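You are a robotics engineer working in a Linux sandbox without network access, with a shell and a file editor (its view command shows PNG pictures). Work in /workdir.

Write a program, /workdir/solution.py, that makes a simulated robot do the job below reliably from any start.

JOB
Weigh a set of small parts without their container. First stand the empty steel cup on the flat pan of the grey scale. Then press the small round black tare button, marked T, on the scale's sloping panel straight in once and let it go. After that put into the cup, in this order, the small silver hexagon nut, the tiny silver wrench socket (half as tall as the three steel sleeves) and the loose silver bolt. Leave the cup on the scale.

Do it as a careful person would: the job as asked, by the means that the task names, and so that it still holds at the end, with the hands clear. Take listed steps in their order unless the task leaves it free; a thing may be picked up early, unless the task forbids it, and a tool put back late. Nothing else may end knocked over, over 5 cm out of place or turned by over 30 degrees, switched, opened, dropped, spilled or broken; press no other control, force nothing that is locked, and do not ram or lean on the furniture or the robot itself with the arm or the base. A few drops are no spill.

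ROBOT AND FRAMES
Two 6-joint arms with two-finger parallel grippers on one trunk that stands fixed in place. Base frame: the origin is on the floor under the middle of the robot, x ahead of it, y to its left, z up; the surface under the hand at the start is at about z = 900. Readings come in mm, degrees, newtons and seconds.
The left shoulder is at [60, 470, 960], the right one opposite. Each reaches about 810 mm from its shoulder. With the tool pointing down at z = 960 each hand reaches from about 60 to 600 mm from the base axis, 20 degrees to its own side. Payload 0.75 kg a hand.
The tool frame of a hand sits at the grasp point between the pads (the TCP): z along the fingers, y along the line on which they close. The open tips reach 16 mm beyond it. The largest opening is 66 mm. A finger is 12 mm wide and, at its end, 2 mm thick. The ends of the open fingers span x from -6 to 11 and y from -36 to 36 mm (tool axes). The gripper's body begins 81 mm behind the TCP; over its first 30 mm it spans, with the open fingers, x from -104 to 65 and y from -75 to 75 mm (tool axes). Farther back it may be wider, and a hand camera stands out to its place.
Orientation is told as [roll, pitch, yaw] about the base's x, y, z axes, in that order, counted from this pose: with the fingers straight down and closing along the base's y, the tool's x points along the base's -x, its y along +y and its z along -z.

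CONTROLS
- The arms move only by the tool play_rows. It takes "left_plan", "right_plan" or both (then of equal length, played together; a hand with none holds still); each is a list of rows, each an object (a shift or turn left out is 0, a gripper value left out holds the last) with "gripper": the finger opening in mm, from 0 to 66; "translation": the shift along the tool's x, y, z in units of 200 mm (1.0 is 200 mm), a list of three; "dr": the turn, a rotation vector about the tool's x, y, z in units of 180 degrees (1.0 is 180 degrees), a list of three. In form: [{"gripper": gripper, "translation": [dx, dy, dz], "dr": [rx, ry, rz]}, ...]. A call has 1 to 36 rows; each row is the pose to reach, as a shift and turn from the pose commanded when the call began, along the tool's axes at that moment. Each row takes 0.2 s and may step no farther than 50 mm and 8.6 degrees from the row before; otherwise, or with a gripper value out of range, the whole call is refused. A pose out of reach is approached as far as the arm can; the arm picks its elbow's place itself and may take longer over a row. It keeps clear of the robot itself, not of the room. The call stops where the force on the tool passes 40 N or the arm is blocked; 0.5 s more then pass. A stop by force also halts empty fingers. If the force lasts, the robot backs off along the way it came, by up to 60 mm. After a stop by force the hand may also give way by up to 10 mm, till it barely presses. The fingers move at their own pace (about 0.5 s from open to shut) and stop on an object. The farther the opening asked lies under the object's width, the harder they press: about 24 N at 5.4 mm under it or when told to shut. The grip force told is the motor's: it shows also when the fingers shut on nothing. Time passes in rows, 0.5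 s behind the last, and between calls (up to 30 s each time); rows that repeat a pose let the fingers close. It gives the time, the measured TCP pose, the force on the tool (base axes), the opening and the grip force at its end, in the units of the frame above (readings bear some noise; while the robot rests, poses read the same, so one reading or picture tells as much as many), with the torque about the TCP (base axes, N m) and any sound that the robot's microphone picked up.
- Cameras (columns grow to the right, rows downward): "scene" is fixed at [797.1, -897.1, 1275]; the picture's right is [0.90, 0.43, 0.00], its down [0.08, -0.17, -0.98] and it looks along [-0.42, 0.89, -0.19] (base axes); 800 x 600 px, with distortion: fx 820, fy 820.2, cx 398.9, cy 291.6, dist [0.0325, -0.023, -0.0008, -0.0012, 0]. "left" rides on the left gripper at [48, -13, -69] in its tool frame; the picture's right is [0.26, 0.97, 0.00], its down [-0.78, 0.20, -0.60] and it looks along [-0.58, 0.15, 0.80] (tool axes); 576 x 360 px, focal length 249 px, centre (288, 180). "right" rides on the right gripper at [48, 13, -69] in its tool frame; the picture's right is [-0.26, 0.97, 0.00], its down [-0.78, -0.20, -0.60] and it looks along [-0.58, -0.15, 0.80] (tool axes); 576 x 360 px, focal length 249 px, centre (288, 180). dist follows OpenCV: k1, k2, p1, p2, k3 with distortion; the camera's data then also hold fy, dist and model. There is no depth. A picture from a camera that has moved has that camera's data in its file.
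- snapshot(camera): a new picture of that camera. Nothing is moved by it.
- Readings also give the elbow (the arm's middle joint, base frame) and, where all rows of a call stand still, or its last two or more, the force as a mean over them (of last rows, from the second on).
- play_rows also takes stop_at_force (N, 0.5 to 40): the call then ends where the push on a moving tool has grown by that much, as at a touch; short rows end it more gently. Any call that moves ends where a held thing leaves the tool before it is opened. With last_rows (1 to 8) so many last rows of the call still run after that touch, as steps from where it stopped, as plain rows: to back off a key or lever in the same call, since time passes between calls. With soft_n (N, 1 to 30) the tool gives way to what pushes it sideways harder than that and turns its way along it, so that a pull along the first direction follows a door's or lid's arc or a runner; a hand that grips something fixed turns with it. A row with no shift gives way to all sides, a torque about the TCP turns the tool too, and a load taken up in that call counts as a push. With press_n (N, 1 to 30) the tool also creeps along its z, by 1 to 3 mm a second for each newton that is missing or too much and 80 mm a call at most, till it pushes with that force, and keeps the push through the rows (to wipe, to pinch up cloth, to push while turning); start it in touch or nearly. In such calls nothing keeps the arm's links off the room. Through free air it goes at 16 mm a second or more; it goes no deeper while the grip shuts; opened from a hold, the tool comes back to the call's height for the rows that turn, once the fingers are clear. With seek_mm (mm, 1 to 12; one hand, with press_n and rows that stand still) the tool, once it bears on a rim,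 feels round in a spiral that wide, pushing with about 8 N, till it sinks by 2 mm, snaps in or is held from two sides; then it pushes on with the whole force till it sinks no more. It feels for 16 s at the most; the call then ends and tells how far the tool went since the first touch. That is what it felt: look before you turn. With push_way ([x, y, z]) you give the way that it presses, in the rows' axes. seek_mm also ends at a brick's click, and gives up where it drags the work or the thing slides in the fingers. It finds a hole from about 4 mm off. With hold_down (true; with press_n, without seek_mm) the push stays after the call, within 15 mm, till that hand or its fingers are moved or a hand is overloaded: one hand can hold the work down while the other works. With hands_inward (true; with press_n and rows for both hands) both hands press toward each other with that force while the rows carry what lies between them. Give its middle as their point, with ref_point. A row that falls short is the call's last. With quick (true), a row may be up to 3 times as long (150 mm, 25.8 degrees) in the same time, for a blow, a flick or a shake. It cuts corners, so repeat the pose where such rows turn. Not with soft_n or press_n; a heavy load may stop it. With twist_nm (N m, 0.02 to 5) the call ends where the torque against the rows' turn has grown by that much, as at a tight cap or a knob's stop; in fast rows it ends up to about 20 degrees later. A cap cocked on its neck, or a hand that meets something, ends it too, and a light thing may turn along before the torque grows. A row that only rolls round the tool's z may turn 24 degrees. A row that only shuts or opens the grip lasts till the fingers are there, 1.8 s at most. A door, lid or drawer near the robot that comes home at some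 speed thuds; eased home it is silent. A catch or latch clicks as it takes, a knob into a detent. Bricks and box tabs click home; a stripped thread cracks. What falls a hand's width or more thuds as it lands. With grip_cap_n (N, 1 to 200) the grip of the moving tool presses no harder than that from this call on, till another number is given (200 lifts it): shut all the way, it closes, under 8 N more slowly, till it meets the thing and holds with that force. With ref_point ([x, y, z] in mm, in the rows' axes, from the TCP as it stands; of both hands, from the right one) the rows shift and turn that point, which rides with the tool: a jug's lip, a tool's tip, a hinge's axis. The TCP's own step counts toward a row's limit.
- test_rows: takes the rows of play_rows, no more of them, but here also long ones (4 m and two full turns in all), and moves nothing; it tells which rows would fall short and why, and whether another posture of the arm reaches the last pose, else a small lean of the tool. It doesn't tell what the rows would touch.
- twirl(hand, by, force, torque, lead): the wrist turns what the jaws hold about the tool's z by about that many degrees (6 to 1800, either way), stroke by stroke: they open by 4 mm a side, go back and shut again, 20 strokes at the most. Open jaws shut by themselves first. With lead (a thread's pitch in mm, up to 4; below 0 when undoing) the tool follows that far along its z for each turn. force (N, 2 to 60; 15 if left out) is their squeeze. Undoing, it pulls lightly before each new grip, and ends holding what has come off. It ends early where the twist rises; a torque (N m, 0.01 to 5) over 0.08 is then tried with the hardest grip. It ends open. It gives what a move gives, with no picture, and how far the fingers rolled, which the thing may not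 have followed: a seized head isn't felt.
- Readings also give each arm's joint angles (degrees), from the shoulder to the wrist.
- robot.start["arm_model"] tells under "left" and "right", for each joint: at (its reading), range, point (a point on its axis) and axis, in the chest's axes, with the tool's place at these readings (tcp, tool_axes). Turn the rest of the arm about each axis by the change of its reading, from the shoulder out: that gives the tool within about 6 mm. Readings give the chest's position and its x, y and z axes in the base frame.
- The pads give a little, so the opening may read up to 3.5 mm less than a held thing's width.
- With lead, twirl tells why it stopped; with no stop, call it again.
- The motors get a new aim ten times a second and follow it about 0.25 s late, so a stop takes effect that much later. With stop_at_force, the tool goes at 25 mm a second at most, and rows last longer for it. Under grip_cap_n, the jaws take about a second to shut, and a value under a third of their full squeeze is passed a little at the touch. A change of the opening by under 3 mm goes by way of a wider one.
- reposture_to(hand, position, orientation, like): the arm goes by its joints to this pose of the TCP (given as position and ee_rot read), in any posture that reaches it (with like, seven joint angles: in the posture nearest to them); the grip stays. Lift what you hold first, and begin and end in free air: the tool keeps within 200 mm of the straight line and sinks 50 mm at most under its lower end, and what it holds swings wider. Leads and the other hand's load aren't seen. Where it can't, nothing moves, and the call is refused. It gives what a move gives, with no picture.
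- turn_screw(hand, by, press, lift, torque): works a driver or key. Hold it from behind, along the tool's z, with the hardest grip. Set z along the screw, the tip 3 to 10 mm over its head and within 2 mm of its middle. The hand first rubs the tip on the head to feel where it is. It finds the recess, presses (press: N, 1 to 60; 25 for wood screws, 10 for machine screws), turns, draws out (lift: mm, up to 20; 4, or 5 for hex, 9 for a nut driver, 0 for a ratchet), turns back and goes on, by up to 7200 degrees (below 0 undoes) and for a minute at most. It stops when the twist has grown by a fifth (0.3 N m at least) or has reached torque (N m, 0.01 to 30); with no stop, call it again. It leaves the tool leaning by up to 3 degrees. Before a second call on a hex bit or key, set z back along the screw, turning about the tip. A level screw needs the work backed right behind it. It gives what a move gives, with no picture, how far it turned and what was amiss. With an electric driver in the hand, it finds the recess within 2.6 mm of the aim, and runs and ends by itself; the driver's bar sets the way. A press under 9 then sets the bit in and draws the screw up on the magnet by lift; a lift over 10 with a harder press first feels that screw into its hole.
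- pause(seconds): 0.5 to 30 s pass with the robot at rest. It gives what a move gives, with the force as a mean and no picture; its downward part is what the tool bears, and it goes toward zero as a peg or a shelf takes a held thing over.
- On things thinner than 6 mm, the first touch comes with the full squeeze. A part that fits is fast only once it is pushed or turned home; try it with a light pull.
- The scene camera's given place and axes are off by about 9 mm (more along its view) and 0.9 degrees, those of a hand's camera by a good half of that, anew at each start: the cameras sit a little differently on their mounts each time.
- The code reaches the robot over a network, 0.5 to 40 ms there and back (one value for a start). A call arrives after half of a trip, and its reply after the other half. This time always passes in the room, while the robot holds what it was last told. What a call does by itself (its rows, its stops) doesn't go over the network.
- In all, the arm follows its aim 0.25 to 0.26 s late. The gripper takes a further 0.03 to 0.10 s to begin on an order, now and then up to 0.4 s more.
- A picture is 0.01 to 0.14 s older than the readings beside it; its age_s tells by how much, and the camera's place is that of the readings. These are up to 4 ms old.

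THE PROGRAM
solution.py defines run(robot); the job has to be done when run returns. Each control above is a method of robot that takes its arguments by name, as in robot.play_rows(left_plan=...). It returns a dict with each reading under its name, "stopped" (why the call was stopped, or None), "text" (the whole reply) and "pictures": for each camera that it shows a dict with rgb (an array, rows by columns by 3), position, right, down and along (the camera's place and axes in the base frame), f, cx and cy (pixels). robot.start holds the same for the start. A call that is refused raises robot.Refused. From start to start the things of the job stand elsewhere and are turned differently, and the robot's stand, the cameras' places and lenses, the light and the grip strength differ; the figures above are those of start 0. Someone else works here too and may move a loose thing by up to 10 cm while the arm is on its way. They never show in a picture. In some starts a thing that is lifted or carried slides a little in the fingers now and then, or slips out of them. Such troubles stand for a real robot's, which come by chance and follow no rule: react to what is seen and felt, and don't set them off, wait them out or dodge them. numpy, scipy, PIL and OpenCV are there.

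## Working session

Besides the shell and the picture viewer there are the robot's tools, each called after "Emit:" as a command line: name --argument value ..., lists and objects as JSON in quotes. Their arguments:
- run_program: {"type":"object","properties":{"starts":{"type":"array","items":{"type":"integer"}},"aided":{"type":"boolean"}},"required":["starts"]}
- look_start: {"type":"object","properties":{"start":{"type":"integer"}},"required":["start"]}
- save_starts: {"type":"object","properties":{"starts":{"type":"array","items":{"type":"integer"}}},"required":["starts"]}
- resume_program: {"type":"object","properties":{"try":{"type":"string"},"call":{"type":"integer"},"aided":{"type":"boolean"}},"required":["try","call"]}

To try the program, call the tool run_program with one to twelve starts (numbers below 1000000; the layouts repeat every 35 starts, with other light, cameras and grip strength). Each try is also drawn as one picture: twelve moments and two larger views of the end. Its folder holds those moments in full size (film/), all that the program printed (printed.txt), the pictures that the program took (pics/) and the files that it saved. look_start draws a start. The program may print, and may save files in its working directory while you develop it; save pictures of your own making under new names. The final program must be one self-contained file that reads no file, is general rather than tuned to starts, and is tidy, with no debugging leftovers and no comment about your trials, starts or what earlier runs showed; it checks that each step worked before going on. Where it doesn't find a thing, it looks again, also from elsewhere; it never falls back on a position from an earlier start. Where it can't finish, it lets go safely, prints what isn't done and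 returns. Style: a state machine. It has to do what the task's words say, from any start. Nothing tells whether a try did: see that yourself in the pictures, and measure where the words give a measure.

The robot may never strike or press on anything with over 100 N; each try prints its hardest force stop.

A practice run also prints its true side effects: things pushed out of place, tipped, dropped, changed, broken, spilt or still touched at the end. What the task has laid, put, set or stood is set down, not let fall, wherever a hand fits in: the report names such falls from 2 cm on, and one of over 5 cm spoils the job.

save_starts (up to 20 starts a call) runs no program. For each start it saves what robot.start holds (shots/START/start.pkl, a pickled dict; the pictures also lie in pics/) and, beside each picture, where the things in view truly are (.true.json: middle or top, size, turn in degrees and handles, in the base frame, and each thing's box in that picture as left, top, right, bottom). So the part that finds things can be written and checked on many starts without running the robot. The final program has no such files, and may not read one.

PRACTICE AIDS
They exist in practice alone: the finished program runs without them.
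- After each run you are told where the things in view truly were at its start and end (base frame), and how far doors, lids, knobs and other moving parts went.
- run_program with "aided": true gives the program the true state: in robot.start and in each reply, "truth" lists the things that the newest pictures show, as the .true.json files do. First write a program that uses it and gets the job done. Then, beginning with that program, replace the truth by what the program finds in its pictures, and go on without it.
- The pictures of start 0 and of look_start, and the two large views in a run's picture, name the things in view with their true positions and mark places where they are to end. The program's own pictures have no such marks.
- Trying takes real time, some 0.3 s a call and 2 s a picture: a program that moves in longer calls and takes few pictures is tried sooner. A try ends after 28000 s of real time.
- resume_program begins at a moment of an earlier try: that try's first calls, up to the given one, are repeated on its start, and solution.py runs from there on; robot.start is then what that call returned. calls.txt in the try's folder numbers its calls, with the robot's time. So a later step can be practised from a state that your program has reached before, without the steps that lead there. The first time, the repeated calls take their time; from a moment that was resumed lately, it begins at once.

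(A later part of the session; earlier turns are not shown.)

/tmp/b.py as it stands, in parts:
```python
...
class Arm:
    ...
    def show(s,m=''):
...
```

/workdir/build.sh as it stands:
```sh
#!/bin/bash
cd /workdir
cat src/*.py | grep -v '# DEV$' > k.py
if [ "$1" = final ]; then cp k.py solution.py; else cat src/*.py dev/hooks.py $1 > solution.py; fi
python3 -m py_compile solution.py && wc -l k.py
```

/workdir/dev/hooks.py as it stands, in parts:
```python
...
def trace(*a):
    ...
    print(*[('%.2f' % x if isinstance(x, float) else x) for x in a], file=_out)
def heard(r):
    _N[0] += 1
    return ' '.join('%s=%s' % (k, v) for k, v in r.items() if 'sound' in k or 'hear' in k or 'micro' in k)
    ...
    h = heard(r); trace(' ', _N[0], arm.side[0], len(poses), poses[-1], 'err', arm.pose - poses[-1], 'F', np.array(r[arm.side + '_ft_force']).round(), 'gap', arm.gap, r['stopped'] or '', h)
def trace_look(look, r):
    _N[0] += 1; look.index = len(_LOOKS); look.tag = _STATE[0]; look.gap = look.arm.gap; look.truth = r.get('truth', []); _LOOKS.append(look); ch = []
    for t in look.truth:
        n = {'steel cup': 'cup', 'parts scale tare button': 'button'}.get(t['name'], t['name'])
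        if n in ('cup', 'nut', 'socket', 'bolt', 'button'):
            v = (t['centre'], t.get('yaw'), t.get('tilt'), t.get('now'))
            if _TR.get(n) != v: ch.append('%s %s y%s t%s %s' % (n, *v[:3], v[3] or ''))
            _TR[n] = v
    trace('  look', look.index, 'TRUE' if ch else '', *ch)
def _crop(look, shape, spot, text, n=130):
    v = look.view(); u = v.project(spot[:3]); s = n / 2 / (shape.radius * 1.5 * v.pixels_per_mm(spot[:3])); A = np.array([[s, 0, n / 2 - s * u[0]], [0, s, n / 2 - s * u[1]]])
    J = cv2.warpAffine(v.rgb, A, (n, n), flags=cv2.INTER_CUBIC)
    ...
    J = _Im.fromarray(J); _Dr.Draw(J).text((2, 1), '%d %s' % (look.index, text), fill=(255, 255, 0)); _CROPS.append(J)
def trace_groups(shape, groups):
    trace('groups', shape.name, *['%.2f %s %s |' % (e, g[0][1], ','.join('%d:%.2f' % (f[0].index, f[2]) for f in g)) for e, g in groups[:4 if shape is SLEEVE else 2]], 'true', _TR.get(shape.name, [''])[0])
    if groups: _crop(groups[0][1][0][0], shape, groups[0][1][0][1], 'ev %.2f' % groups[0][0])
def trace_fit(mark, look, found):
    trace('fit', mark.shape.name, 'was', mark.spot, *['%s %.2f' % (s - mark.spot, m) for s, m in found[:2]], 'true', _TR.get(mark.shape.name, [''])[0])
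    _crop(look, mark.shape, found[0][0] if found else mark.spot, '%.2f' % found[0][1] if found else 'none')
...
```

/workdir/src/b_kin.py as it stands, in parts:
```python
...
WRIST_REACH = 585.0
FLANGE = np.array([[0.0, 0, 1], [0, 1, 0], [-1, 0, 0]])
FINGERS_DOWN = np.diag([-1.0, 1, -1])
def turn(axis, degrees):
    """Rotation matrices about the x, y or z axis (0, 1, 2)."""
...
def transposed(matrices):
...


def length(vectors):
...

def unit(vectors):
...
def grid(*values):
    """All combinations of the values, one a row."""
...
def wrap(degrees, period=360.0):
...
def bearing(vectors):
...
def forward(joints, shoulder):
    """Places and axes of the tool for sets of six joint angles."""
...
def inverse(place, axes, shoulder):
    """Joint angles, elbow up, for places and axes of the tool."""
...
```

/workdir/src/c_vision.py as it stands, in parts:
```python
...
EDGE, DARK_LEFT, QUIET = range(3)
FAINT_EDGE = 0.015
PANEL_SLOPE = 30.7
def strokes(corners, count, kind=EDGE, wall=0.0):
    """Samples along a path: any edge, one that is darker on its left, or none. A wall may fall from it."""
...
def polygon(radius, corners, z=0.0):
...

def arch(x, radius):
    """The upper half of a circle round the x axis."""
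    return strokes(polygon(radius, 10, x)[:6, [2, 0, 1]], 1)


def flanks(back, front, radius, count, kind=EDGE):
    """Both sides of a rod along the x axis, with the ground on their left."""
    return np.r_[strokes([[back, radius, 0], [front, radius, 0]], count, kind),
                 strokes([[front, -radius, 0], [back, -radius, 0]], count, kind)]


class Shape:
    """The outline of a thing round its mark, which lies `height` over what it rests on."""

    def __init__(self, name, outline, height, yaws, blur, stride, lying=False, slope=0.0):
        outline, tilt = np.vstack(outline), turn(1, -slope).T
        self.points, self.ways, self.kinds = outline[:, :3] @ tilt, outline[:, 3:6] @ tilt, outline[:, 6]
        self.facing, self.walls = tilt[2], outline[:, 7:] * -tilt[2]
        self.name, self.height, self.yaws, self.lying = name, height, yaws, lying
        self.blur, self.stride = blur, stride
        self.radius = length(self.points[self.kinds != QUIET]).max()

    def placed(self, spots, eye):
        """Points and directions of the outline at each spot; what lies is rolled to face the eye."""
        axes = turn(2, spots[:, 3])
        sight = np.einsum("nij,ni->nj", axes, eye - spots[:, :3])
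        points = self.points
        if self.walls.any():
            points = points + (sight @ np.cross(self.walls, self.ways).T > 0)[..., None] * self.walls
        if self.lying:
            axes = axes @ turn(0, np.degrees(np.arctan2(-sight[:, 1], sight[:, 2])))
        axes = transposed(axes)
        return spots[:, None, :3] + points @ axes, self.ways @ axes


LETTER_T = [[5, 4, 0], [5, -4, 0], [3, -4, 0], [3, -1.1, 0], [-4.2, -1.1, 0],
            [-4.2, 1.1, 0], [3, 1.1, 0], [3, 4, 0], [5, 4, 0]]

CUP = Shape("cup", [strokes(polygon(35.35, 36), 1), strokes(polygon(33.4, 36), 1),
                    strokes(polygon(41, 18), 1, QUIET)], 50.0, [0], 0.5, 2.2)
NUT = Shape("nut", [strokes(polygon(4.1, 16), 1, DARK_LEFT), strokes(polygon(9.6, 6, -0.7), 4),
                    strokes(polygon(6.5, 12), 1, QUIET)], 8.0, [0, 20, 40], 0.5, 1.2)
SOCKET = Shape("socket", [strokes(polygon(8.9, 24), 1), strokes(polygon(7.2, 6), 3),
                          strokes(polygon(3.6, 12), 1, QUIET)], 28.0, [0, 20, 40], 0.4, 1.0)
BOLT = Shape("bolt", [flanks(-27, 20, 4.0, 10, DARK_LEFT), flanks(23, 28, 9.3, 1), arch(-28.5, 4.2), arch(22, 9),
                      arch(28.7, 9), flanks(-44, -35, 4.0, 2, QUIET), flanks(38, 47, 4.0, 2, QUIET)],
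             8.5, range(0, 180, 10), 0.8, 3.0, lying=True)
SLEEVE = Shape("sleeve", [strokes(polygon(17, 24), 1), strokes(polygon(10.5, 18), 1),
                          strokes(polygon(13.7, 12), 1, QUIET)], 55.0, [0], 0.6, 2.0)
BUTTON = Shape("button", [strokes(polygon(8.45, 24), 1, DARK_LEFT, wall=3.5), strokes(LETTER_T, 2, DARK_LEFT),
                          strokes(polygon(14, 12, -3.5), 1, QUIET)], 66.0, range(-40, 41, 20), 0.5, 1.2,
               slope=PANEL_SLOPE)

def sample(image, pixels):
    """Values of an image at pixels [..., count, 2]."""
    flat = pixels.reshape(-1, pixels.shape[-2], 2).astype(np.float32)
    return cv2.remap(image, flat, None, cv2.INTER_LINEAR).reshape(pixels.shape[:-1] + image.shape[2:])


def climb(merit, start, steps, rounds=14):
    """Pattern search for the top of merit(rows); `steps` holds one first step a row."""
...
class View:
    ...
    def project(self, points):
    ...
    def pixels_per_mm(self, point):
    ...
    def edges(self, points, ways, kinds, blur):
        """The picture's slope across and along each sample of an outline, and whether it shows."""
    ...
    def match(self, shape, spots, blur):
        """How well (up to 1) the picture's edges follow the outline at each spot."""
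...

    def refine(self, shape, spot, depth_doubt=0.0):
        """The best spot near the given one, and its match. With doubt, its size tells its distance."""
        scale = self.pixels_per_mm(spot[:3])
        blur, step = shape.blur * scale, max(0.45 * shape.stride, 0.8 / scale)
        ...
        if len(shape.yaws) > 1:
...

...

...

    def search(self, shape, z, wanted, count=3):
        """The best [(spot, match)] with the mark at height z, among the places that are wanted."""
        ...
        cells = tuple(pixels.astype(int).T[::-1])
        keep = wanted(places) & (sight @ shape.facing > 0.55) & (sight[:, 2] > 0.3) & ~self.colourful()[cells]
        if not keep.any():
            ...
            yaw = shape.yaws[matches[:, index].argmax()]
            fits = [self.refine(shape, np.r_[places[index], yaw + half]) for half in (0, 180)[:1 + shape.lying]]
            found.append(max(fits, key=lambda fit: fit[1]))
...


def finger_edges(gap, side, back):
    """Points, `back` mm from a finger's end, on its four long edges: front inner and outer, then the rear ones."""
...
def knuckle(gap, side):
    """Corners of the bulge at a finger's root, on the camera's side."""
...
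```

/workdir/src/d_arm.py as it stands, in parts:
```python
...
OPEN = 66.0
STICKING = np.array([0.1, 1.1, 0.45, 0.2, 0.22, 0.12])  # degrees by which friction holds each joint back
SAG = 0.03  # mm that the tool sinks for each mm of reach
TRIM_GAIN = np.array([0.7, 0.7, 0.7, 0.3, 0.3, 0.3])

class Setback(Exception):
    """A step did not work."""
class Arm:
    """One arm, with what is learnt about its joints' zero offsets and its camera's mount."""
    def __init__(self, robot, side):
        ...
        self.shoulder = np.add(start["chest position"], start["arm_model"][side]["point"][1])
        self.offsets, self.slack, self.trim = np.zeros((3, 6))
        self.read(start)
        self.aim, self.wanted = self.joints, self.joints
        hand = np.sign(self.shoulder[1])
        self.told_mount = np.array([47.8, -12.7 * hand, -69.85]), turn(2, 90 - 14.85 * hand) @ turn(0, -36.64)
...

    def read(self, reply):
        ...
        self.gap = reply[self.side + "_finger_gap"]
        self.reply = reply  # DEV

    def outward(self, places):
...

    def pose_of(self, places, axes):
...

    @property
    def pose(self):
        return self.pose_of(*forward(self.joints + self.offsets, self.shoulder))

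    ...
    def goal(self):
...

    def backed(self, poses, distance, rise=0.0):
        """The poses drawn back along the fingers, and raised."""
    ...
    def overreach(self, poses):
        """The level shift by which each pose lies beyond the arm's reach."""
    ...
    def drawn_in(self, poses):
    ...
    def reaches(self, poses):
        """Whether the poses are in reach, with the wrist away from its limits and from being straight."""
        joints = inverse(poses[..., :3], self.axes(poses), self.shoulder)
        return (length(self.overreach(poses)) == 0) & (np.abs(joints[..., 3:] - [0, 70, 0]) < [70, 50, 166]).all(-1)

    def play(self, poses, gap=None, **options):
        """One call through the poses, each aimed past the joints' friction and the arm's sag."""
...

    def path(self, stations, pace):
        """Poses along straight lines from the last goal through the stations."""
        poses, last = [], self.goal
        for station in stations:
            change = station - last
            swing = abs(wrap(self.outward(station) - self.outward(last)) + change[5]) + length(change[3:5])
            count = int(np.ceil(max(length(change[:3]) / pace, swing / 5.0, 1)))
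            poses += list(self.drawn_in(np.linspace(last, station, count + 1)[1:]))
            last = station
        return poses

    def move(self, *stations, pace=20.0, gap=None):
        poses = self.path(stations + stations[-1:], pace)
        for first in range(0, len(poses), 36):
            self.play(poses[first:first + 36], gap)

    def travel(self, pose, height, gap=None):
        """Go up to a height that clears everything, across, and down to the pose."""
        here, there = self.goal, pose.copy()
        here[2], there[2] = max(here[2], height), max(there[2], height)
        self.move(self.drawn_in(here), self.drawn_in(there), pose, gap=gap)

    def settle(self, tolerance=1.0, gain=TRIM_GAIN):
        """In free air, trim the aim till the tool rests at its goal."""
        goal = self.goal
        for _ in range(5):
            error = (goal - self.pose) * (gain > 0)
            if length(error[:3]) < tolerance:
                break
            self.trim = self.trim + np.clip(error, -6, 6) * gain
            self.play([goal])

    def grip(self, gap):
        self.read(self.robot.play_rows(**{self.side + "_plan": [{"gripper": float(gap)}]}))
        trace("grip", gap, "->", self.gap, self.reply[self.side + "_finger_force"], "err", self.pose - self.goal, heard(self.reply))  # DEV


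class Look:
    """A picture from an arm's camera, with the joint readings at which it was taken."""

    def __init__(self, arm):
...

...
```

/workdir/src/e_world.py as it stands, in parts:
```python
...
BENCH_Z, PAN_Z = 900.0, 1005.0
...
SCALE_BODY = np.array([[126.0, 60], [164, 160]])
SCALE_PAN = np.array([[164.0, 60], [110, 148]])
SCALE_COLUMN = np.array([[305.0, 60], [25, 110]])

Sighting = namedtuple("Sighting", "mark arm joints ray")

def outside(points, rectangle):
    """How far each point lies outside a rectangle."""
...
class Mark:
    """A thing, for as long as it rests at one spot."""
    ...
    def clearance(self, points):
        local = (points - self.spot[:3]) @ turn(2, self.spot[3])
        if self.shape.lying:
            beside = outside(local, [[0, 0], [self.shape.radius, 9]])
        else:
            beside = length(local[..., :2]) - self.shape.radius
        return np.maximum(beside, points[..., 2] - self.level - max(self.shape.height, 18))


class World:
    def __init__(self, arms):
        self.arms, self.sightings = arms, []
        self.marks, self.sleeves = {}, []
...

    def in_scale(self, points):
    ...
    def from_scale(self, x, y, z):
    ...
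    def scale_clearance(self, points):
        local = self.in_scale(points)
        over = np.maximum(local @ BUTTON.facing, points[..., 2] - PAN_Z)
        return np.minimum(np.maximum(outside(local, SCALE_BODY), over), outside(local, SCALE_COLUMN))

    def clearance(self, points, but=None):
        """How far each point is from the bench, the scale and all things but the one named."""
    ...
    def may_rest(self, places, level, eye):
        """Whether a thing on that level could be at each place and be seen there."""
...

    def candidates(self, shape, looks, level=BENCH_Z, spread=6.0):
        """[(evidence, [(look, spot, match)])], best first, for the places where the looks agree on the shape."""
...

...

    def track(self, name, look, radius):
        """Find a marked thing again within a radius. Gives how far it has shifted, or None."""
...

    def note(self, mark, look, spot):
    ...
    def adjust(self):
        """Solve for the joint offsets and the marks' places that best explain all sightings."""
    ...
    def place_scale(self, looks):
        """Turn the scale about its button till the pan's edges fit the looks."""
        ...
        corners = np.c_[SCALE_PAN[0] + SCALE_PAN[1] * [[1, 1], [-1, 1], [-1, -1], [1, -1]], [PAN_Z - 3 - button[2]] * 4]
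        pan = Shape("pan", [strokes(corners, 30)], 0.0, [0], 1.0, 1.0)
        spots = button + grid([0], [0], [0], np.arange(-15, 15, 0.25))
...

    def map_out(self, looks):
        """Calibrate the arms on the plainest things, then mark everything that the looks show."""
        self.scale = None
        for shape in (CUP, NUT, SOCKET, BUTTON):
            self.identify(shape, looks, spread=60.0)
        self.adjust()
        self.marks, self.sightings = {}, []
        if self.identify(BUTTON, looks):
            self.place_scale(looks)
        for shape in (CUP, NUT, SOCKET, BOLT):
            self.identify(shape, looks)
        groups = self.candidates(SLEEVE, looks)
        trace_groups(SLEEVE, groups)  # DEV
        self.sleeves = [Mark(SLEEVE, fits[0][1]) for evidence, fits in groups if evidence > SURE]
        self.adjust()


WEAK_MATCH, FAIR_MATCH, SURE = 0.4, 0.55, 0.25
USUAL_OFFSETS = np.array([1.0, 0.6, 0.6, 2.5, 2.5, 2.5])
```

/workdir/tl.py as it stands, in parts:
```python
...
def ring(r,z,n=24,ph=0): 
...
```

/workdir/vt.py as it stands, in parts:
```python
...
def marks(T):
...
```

View /tmp/a.png

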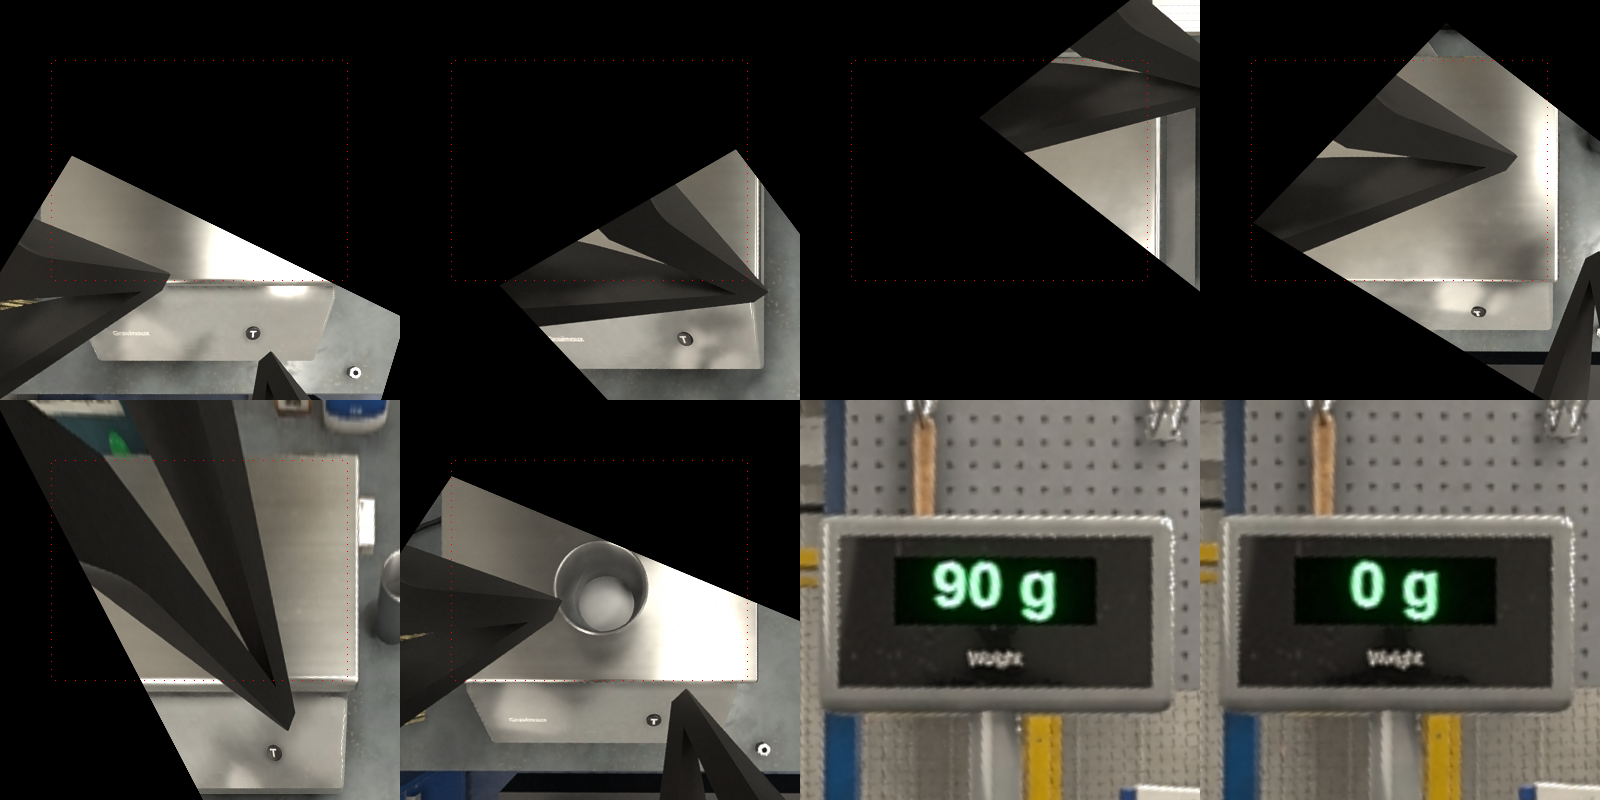

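```bash
cd /workdir && python3 - <<'E'
s=open('src/c_vision.py').read()
a=s.index('class Shape:'); b=s.index('def sample')
s=s[:a]+'''class Shape:
    """The outline of a thing round its mark, which lies `height` over what it rests on.

    The mark is the middle of its top or rim, or of a lying part's axis. A lying thing's axis runs along x.
    It is sought at each of `yaws` in steps of `stride` mm, and fitted to edges blurred by `blur` mm.
    """

    def __init__(self, name, outline, height, yaws=(0,), blur=0.5, stride=1.2, lying=False, slope=0.0):
        outline = np.vstack(outline)
        self.points, self.ways, self.kinds, self.walls = outline[:, :3], outline[:, 3:6], outline[:, 6], outline[:, 7]
        self.name, self.height, self.yaws, self.blur, self.stride, self.lying = name, height, yaws, blur, stride, lying
        self.tilt = turn(1, -slope)
        self.radius = length(self.points[self.kinds != QUIET]).max()

    def axes(self, yaw):
        """The thing's own axes; z runs through it, towards its top, mouth or head."""
        return turn(2, yaw) @ self.tilt @ turn(1, 90 * self.lying)

    def placed(self, spots, eye):
        """Points and directions of the outline at each spot; what lies is rolled to face the eye."""
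        axes = turn(2, spots[:, 3]) @ self.tilt
        sight = np.einsum("nij,ni->nj", axes, eye - spots[:, :3])
        points = self.points
        if self.walls.any():
            points = points - ((sight @ np.cross(self.ways, UP).T > 0) * self.walls)[..., None] * UP
        if self.lying:
            axes = axes @ turn(0, np.degrees(np.arctan2(-sight[:, 1], sight[:, 2])))
        return spots[:, None, :3] + points @ transposed(axes), self.ways @ transposed(axes)


LETTER_T = [[5, 4, 0], [5, -4, 0], [3, -4, 0], [3, -1.1, 0], [-4.2, -1.1, 0],
            [-4.2, 1.1, 0], [3, 1.1, 0], [3, 4, 0], [5, 4, 0]]
NUT_PROFILE = [(-9.6, -8.5), (-4.8, 0), (4.8, 0), (9.6, -8.5)]

BUTTON = Shape("button", [strokes(polygon(8.45, 24), 1, DARK_LEFT, wall=3.5), strokes(LETTER_T, 2, DARK_LEFT),
                          strokes(polygon(14, 12, -3.5), 1, QUIET)], 66.0, range(-40, 41, 20), slope=PANEL_SLOPE)
SLEEVE = Shape("sleeve", [ring(17, 24), ring(10.5, 18), ring(13.7, 12, QUIET)], 55.0, stride=2.0)
CUP = Shape("cup", [ring(35.35, 36), ring(33.4, 36), ring(41, 18, QUIET)], 50.0, stride=2.2)
NUT = Shape("nut", [ring(4.1, 16, DARK_LEFT), strokes(polygon(9.6, 6, -0.7), 4), ring(6.5, 12, QUIET)],
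            8.0, (0, 20, 40))
SOCKET = Shape("socket", [ring(8.9, 24), strokes(polygon(7.2, 6), 3), ring(3.6, 12, QUIET)],
               28.0, (0, 20, 40), blur=0.4, stride=1.0)
BOLT = Shape("bolt", [flanks(-26, 18, 3.4, 8, DARK_LEFT),
                      strokes([[-28.6, -2.6, 4], [-28.6, 2.6, 4]], 4, DARK_LEFT),
                      strokes([[28.7, 5, 8], [28.7, -5, 8]], 4, DARK_LEFT),
                      *[strokes([[22.2, 4 * side, 8], [22.2, 8 * side, 6]], 2) for side in (-1, 1)],
                      flanks(-44, -35, 3.4, 2, QUIET), flanks(38, 47, 3.4, 2, QUIET)],
             8.5, range(0, 180, 10), blur=1.2, stride=3.0, lying=True)
TIPPED_CUP = Shape("cup", [arch(0, 35.35, 20), arch(-49.5, 28.5, 14),
                           *[strokes([[-5, 34 * side, 0], [-47, 28.8 * side, 0]], 10) for side in (-1, 1)],
                           flanks(-75, -62, 27, 3, QUIET), flanks(14, 27, 37, 3, QUIET)],
                   35.0, range(0, 360, 6), blur=0.9, stride=3.5, lying=True, slope=7.5)
TIPPED_SOCKET = Shape("socket", [flanks(-13, 13, 8.7, 7), arch(-14, 8.7, 8), arch(14, 8.7, 8),
                                 flanks(-30, -22, 8.7, 2, QUIET), flanks(22, 30, 8.7, 2, QUIET)],
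                      8.9, range(0, 180, 12), blur=0.7, stride=2.0, lying=True)
TIPPED_NUT = Shape("nut", [*[strokes([[x, 3.9 * side, z] for x, z in NUT_PROFILE], 3) for side in (-1, 1)],
                           *[strokes([[x, -3.5, z], [x, 3.5, z]], 3) for x, z in NUT_PROFILE],
                           strokes(polygon(21, 12, -8.5), 1, QUIET)], 17.0, range(0, 180, 12))

UPRIGHT = {shape.name: shape for shape in (BUTTON, CUP, NUT, SOCKET, BOLT)}
TIPPED = {shape.name: shape for shape in (TIPPED_CUP, TIPPED_NUT, TIPPED_SOCKET)}


'''+s[b:]
a=s.index('def arch('); b=s.index('def flanks')
s=s[:a]+'''def ring(radius, count, kind=EDGE):
    return strokes(polygon(radius, count), 1, kind)


def arch(x, radius, count):
    """The upper half of a circle round the x axis."""
    return strokes(polygon(radius, 2 * count, x)[:count + 1, [2, 0, 1]], 1)


'''+s[b:]
a=s.index('    def refine('); b=s.index('    def search')
s=s[:a]+'''    def refine(self, shape, spot):
        """The best spot near the given one, and its match."""
        scale = self.pixels_per_mm(spot[:3])
        blur, step = shape.blur * scale, max(0.45 * shape.stride, 0.8 / scale)
        steps = np.array([[step, 0, 0, 0], [0, step, 0, 0], [0, 0, 0, np.degrees(step / shape.radius)]])

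        def strength(spots):
            across, along, _ = self.edges(*shape.placed(spots, self.eye), shape.kinds, blur)
            return np.sqrt(np.maximum(across - 0.5 * np.abs(along), 0) + FAINT_EDGE) @ (shape.kinds != QUIET)

        best = climb(strength, spot, steps if len(shape.yaws) > 1 else steps[:2])
        return best, self.match(shape, best[None], blur)[0]

'''+s[b:]
s=s.replace("(0, 180)[:1 + shape.lying]","(0, 180)[:1 + (shape is BOLT)]")
open('src/c_vision.py','w').write(s)
s=open('src/b_kin.py').read()
s=s.replace("FLANGE =","UP = np.array([0.0, 0, 1])\nFLANGE =",1)
open('src/b_kin.py','w').write(s)

s=open('src/d_arm.py').read()
s=s.replace('''STICKING = np.array([0.1, 1.1, 0.45, 0.2, 0.22, 0.12])  # degrees by which friction holds each joint back
''','''STICKING = np.array([0.1, 0.25, 0.45, 0.2, 0.22, 0.12])  # degrees by which friction holds each joint back
STICKING_PER_MM = np.array([0, 0.0018, 0, 0, 0, 0])  # and how that grows with the reach
''').replace("[0.7, 0.7, 0.7, 0.3, 0.3, 0.3]","[0.8, 0.8, 0.8, 0.3, 0.3, 0.3]")
s=s.replace('''        self.offsets, self.slack, self.trim = np.zeros((3, 6))
        self.read(start)
        self.aim, self.wanted = self.joints, self.joints
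''','''        self.offsets = np.zeros(6)
        self.read(start)
        self.start_afresh()
''')
s=s.replace('''        self.reply = reply  # DEV
''','''        self.heard = str(reply.get("heard"))
        self.reply = reply  # DEV

    def start_afresh(self):
        """Take the measured joints for the goal, the trimmed course to it, and the motors' aim."""
        self.wanted = self.course = self.aim = self.joints
        self.slack, self.trim = np.zeros((2, 6))
''')
s=s.replace('''    @property
    def pose(self)''','''    def joints_for(self, poses):
        return inverse(poses[..., :3], self.axes(poses), self.shoulder) - self.offsets

    @property
    def pose(self)''')
s=s.replace('''        joints = inverse(poses[..., :3], self.axes(poses), self.shoulder)
        return (length(self.overreach(poses)) == 0) & (np.abs(joints[..., 3:] - [0, 70, 0]) < [70, 50, 166]).all(-1)
''','''        turns = np.c_[self.joints_for(poses)[:, 3:] - [0, 70, 0], poses[:, 5]]
        return (length(self.overreach(poses)) == 0) & (np.abs(turns) < [70, 50, 168, 168]).all(axis=1)
''')
a=s.index('    def play('); b=s.index('class Look')
s=s[:a]+'''    def path(self, stations, pace):
        """Poses along straight lines from the last goal through the stations."""
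        poses, last = [], self.goal
        for station in stations:
            change = station - last
            swing = abs(wrap(self.outward(station) - self.outward(last)) + change[5]) + length(change[3:5])
            count = int(np.ceil(max(length(change[:3]) / pace, swing / 6.0, 1)))
            poses += list(np.linspace(last, station, count + 1)[1:])
            last = station
        return self.drawn_in(np.array(poses))

    def play(self, aims):
        origin, frame = forward(self.aim, self.shoulder)
        rows = [{"translation": ((place - origin) @ frame / 200).tolist(),
                 "dr": (Rotation.from_matrix(frame.T @ axes).as_rotvec() / np.pi).tolist()}
                for place, axes in zip(*forward(np.array(aims), self.shoulder))]
        reply = self.robot.play_rows(**{self.side + "_plan": rows})
        self.read(reply)
        self.aim = aims[-1]
        trace_call(self, reply)  # DEV
        if reply["stopped"]:
            self.start_afresh()
            raise Setback(reply["stopped"])

    def move(self, *stations, pace=25.0):
        """Go through the stations, aiming past the joints' friction and the arm's sag."""
        poses, aims = self.path(stations, pace), []
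        for pose in poses:
            reach = length(pose[:2] - self.shoulder[:2])
            course = self.joints_for(pose + self.trim + [0, 0, SAG * (reach - 270), 0, 0, 0])
            slack = np.clip(self.slack + (course - self.course) / 0.08, -1, 1)
            lead = slack * (STICKING + STICKING_PER_MM * reach)
            if np.abs(slack - self.slack) @ STICKING > 0.3:
                aims.append(self.course + lead)
            aims.append(course + lead)
            self.course, self.slack = course, slack
        aims.append(aims[-1])
        for first in range(0, len(aims), 36):
            self.play(aims[first:first + 36])
        self.wanted = self.joints_for(poses[-1])
        trace_move(self, poses, self.reply)  # DEV

    def travel(self, pose, height):
        """Go up to a height that clears everything, across, and down to the pose."""
        here, there = self.goal, pose.copy()
        here[2], there[2] = max(here[2], height), max(there[2], height)
        self.move(self.drawn_in(here), self.drawn_in(there), pose)

    def close_in(self, *stations):
        """Stop at each station, in free air, and trim the aim by what the tool has missed it."""
        for station in stations:
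            self.move(station, pace=10)
            self.trim = self.trim + np.clip(self.goal - self.pose, -6, 6) * TRIM_GAIN

    def grip(self, gap):
        reply = self.robot.play_rows(**{self.side + "_plan": [{"gripper": float(min(gap, OPEN))}]})
        self.read(reply)
        trace_call(self, reply)  # DEV
        trace("grip", gap, "->", self.gap, self.reply[self.side + "_finger_force"], "err", self.pose - self.goal)  # DEV
        if reply["stopped"]:
            self.start_afresh()


'''+s[b:]
open('src/d_arm.py','w').write(s)

s=open('src/e_world.py').read()
s=s.replace("[[164.0, 60], [110, 148]]","[[166.0, 60], [112, 158]]")
s=s[:s.index("\n\nWEAK_MATCH, FAIR")].rstrip('\n')+'\n'
s=s.replace('''Sighting = namedtuple''','''DISPLAY_X, DISPLAY_Z = 294.0, 1279.0

WEAK_MATCH, FAIR_MATCH = 0.4, 0.55
LIKELY, SURE = 0.15, 0.3  # evidence, summed over looks from what their matches have above a weak one
USUAL_OFFSETS = np.array([1.0, 0.6, 0.6, 2.5, 2.5, 2.5])

Fit = namedtuple("Fit", "shape look spot match")
Sighting = namedtuple''').replace("110]])\n\nDISPLAY_X","110]])\nDISPLAY_X")
s=s.replace('''        if self.shape.lying:
            beside = outside(local, [[0, 0], [self.shape.radius, 9]])
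        else:
            beside = length(local[..., :2]) - self.shape.radius
        return np.maximum(beside, points[..., 2] - self.level - max(self.shape.height, 18))
''','''        if self.shape is BOLT:
            beside = outside(local, [[0, 0], [BOLT.radius, 9]])
        else:
            beside = length(local[..., :2]) - self.shape.radius
        return np.maximum(beside, points[..., 2] - self.level - max(self.shape.height, 18))


def grouped(fits, spread=6.0):
    """[(evidence, fits)], best first, for the places at which fits from different looks agree."""
    fits, groups = sorted(fits, key=lambda fit: fit.match), []
    while fits:
        near = [fit.shape is fits[-1].shape and length(fit.spot[:3] - fits[-1].spot[:3]) < spread for fit in fits]
        best = {fit.look: fit for fit, close in zip(fits, near) if close}
        group = sorted(best.values(), key=lambda fit: -fit.match)
        groups.append((length([fit.match - WEAK_MATCH for fit in group]), group))
        fits = [fit for fit, close in zip(fits, near) if not close]
    return sorted(groups, key=lambda group: -group[0])
''')
s=s.replace("BUTTON.facing","BUTTON.tilt[:, 2]")
a=s.index('    def candidates('); b=s.index('    def track')
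s=s[:a]+'''    def fits(self, shape, looks, level=BENCH_Z):
        """Where each look may show the shape on that level."""
        fits = []
        for look in looks:
            view = look.view()
            found = view.search(shape, level + shape.height, lambda places: self.may_rest(places, level, view.eye))
            fits += [Fit(shape, look, spot, match) for spot, match in found if match > WEAK_MATCH]
        return fits

    def is_new(self, fit):
        """Whether the fit lies clear of the other things, where the survey showed nothing like it."""
        if self.clearance(fit.spot[:3], fit.shape.name) < 1:
            return False
        return all(look.view().refine(fit.shape, fit.spot)[1] < fit.match - 0.15 for look in self.survey)

    def identify(self, fits, needed=LIKELY, spread=6.0):
        """Mark the thing where its fits agree best, if that gives the evidence needed."""
        groups = grouped(fits, spread)
        trace_groups(groups)  # DEV
        if not groups or groups[0][0] < needed:
            return False
        best = groups[0][1]
        self.marks[best[0].shape.name] = mark = Mark(best[0].shape, best[0].spot)
        for fit in best:
            if fit.match > FAIR_MATCH:
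                self.note(mark, fit.look, fit.spot)
        return True

'''+s[b:]
a=s.index('    def map_out(')
s=s[:a]+'''    def map_out(self, looks):
        """Calibrate the arms on the plainest things, then mark the scale and all else that the looks show."""
        self.survey, self.sightings = self.survey + looks, []
        for shape in (CUP, NUT, SOCKET, BUTTON):
            self.identify(self.fits(shape, self.survey), SURE, spread=60.0)
        self.adjust()
        self.marks, self.sightings = {}, []
        if not self.identify(self.fits(BUTTON, self.survey)):
            raise Setback("the scale's button is not to be seen")
        self.place_scale(self.survey)
        for shape in (CUP, NUT, SOCKET, BOLT):
            self.identify(self.fits(shape, self.survey))
        groups = grouped(self.fits(SLEEVE, self.survey))
        trace_groups(groups)  # DEV
        self.sleeves = [Mark(SLEEVE, fits[0].spot) for evidence, fits in groups if evidence > LIKELY]
        self.adjust()

    def display(self, look):
        """The glowing text of the scale's display, seen straight on at 2 pixels a mm."""
        across, up = np.meshgrid(np.arange(55, -55, -0.5), np.arange(28, -28, -0.5))
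        middle = self.from_scale(DISPLAY_X, SCALE_COLUMN[0, 1], DISPLAY_Z)
        points = middle + across[..., None] * turn(2, self.scale[3])[:, 1] + up[..., None] * UP
        red, green, _ = np.moveaxis(sample(look.picture["rgb"], look.view().project(points)).astype(np.float32), 2, 0)
        glow = cv2.dilate(np.uint8((green > 1.15 * red + 10) & (green > 0.4 * green.max())), np.ones((5, 5)))
        trace_display(look, glow * green)  # DEV
        if glow.sum() < 200:
            raise Setback("the scale's display cannot be read")
        return cv2.GaussianBlur(glow * green, (0, 0), 1.5)


def same_text(one, other):
    margin = 12
    trace("same_text", float(cv2.matchTemplate(one, other[margin:-margin, margin:-margin], cv2.TM_CCOEFF_NORMED).max()) * 100)  # DEV
    return cv2.matchTemplate(one, other[margin:-margin, margin:-margin], cv2.TM_CCOEFF_NORMED).max() > 0.97
'''
s=s.replace("self.arms, self.sightings = arms, []","self.arms, self.survey, self.sightings = arms, [], []")
s=s.replace('Shape("pan", [strokes(corners, 30)], 0.0, [0], 1.0, 1.0)','Shape("pan", [strokes(corners, 30)], PAN_Z - BENCH_Z)')
open('src/e_world.py','w').write(s)
s=open('src/c_vision.py').read().replace("shape.facing > 0.55","shape.tilt[:, 2] > 0.55"); open('src/c_vision.py','w').write(s)
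E
cat > src/f_plan.py <<'E'


# --------------------------------------------------------------------------
# Planning: the hand's poses for taking, carrying and letting go.
# --------------------------------------------------------------------------

FINGERTIP = np.array([3.0, 0, 16])  # midway between the fingers' ends, in the tool's frame
FAR_LOOK, NEAR_LOOK = 80.0, 36.0
CUP_MOUTH, CUP_PINCH, CUP_FLARE, CUP_FLOOR = 33.0, 32.0, 7.5, 4.0

# width: of the thing where it is pinched. opening: of the fingers as they come.
# pinch: how far that place lies from the mark along the thing's axis. depth: how far the fingertips pass it.
# step: between the ways to pinch it, round its axis. release: height of the pinch over the cup's floor when let go.
# rings: its bulk, as (distance from the mark along the axis, radius).
Grip = namedtuple("Grip", "width opening pinch depth step release rings")
CUP_GRIP = Grip(4.0, 28.0, -18.0, 5.0, 15, None, [(0, 35.4), (-50, 28.5)])
GRIPS = {CUP: CUP_GRIP, TIPPED_CUP: CUP_GRIP,
         NUT: Grip(17.0, 36.0, -4.0, 5.0, 60, 18.0, [(0, 9.8), (-8, 9.8)]),
         TIPPED_NUT: Grip(8.0, 30.0, -8.5, 6.0, 180, 19.0, [(0, 6), (-8.5, 10), (-17, 6)]),
         SOCKET: Grip(18.0, 38.0, -12.0, 5.0, 15, 26.0, [(0, 9), (-28, 9)]),
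         TIPPED_SOCKET: Grip(18.0, 38.0, 0.0, 7.0, 7.5, 24.0, [(14, 9), (-14, 9)]),
         BOLT: Grip(10.0, 28.0, 3.0, 8.0, 7.5, 29.0, [(-29, 5), (22, 9.8), (29, 9.8)])}
BOLT_RAKE = 28.0  # a bolt held this aslant goes into the cup end first

Plan = namedtuple("Plan", "cost arm pose")


class Load:
    """A held thing: its mark and its axes in the tool's frame."""

    def __init__(self, mark, arm):
        pose = arm.pose
        self.name, self.grip = mark.shape.name, GRIPS[mark.shape]
        self.axes = arm.axes(pose).T @ mark.shape.axes(mark.spot[3])
        self.mark = (mark.spot[:3] - pose[:3]) @ arm.axes(pose)
        if self.name != "cup":
            self.mark[1] -= self.pinch[1]
        trace("load", self.pinch, self.axes[:, 2])  # DEV

    @property
    def pinch(self):
        return self.mark + self.grip.pinch * self.axes[:, 2]

    @property
    def points(self):
        return self.mark + np.vstack([polygon(radius, 10, z) for z, radius in self.grip.rings]) @ self.axes.T


def hand_points(gap):
    """Points on the fingers, and on the rail, the cameras and the wrist, in the tool's frame."""
    fingers = np.vstack([finger_edges(gap, side, [-1, 12, 25, 40, 60]).reshape(-1, 3) for side in (-1, 1)])
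    body = np.vstack([knuckle(gap, -1), knuckle(gap, 1), grid([-30, 30], [-75, -40, 0, 40, 75], [-81]),
                      grid([40, 70], [-27, 0, 27], [-62]), grid([70], [-27, 27], [-95]),
                      grid([-104, -70], [-21, 21], [-96]), grid([-125], [-21, 21], [-125]),
                      polygon(40, 6, -150), polygon(40, 6, -215)])
    return fingers, body


def carried(points, poses, axes):
    """Points of the tool's frame, in the base frame at each pose."""
    return poses[..., None, :3] + points @ transposed(axes)


def crowding(world, arm, poses, gap, mark):
    """A cost for how near the hand comes to anything but the marked thing and the level that it rests on."""
    fingers, body = (carried(points, poses, arm.axes(poses)) for points in hand_points(gap))
    fingers[..., 2] = np.maximum(fingers[..., 2], mark.level + 12)
    fingers, body = (world.clearance(points, mark.shape.name).min(axis=1) for points in (fingers, body))
    return 0.6 * np.maximum(12 - np.minimum(fingers, body - 6), 0)**2


def cheapest(world, arm, poses, costs, mark):
    """The plan for the pose that costs least, counting its lean and the room on the way to it."""
    usable = arm.reaches(poses) & arm.reaches(arm.backed(poses, NEAR_LOOK))
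    if not usable.any():
        return Plan(np.inf, arm, None)
    poses, opening = poses[usable], GRIPS[mark.shape].opening
    costs = costs[usable] + length(poses[:, 3:5])**2 / 50
    for back, gap in ((0, opening), (NEAR_LOOK, opening), (FAR_LOOK, OPEN)):
        costs = costs + crowding(world, arm, arm.drawn_in(arm.backed(poses, back)), gap, mark)
    return Plan(costs.min(), arm, poses[costs.argmin()])


def plan_grasp(world, arm, mark, habit=None):
    """The best way for this arm to pinch the thing; one like the pose `habit` is favoured."""
    grip, own, is_cup = GRIPS[mark.shape], mark.shape.axes(mark.spot[3]), mark.shape.name == "cup"
    slants = (-CUP_FLARE, CUP_FLARE) if is_cup else (-7, 0, 7) if grip.step >= 60 else (0,)
    pitches = range(-54, 55, 3) if is_cup else range(-144, 145, 3)
    around, slant, pitch = grid(np.arange(0, 360, grip.step), slants, pitches).T
    axes = own @ turn(2, around) @ turn(0, slant) @ turn(1, pitch) @ FINGERS_DOWN
    places = mark.spot[:3] + grip.pinch * own[:, 2] - axes @ (FINGERTIP - grip.depth * UP)
    if is_cup:
        places -= CUP_PINCH * np.sign(slant)[:, None] * (own @ turn(2, around))[..., 1]
    tips = carried(FINGERTIP + grid([-5, 5], [-grip.width / 2 - 2, grip.width / 2 + 2], [0]), places, axes)
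    places[:, 2] += np.maximum(mark.level - 1 - tips[..., 2].min(axis=1), 0)

    unevenness = np.abs(axes[:, 2, 1])
    steepness = (axes @ unit(arm.mount[0] - NEAR_LOOK * UP))[:, 2]
    costs = 40 * unevenness + 100 * np.maximum(0.75 - steepness, 0)
    if mark.shape is BOLT:
        rake = np.abs(pitch) - 90
        costs += 1.3 * np.maximum(BOLT_RAKE - np.abs(rake), 0) + 4 * (rake > 0)
    sound = (axes[:, 2, 2] < -0.57) & (unevenness < 0.3) & (steepness > 0.55)
    poses, costs = arm.pose_of(places[sound], axes[sound]), costs[sound]
    if habit is not None:
        costs += np.minimum(0.3 * length(poses[:, 3:] - habit[3:]), 10)
    return cheapest(world, arm, poses, costs, mark)


def plan_setting(world, arm, load, spots):
    """The best way to set the load down upright at one of the spots."""
    shape = UPRIGHT[load.name]
    axes = shape.axes(spots[:, 3]) @ load.axes.T
    poses = arm.pose_of(spots[:, :3] - axes @ load.mark, axes)
    return cheapest(world, arm, poses, 0.1 * length(poses[:, 3:] - arm.goal[3:]), Mark(shape, spots[0]))


def plan_carry(world, arm, load, stations):
    """Poses through the stations, no higher than the hand and its load need to pass over everything."""
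    poses = arm.path(stations, 12.0)
    points = np.vstack([*hand_points(arm.gap), load.points])
    for _ in range(40):
        bulk = carried(points, poses, arm.axes(poses))
        low = (world.clearance(bulk, load.name) < 16) | (bulk[..., 2] < BENCH_Z + 32)
        poses[low.any(axis=1), 2] += 5
        poses = arm.drawn_in(poses)
    rows = np.arange(len(poses))
    poses[:, 2] = (poses[:, 2] - 20 * np.maximum(np.abs(rows[:, None] - rows) - 1, 0)).max(axis=1)
    return [arm.backed(arm.goal, 0, max(poses[0, 2] - arm.goal[2], 0)), *poses, stations[-1]]


def plan_release(world, arm, load):
    """The pose low in the cup that leaves the most room round the fingers and the part.

    The socket goes to the cup's far side, and the bolt's lower end to its near side.
    """
    cup, grip = world.marks["cup"], load.grip
    away = unit(cup.spot[:2] - arm.shoulder[:2])
    poses = grid(*cup.spot[:2, None], [cup.level + CUP_FLOOR + grip.release],
                 range(-10, 41, 5), range(-20, 21, 10), range(-160, 161, 20))
    poses[:, :3] -= arm.axes(poses) @ load.pinch
    poses = poses[arm.reaches(poses) & arm.reaches(poses + np.r_[10 * away, 60, 0, 0, 0])]
    poses = (poses[:, None] + grid(range(-8, 15, 2), range(-8, 9, 2), *[[0]] * 4)).reshape(-1, 6)
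    axes = arm.axes(poses)
    fingers = np.vstack([finger_edges(grip.width + 5, side, range(0, 51, 5))[1::2].reshape(-1, 3) for side in (-1, 1)])
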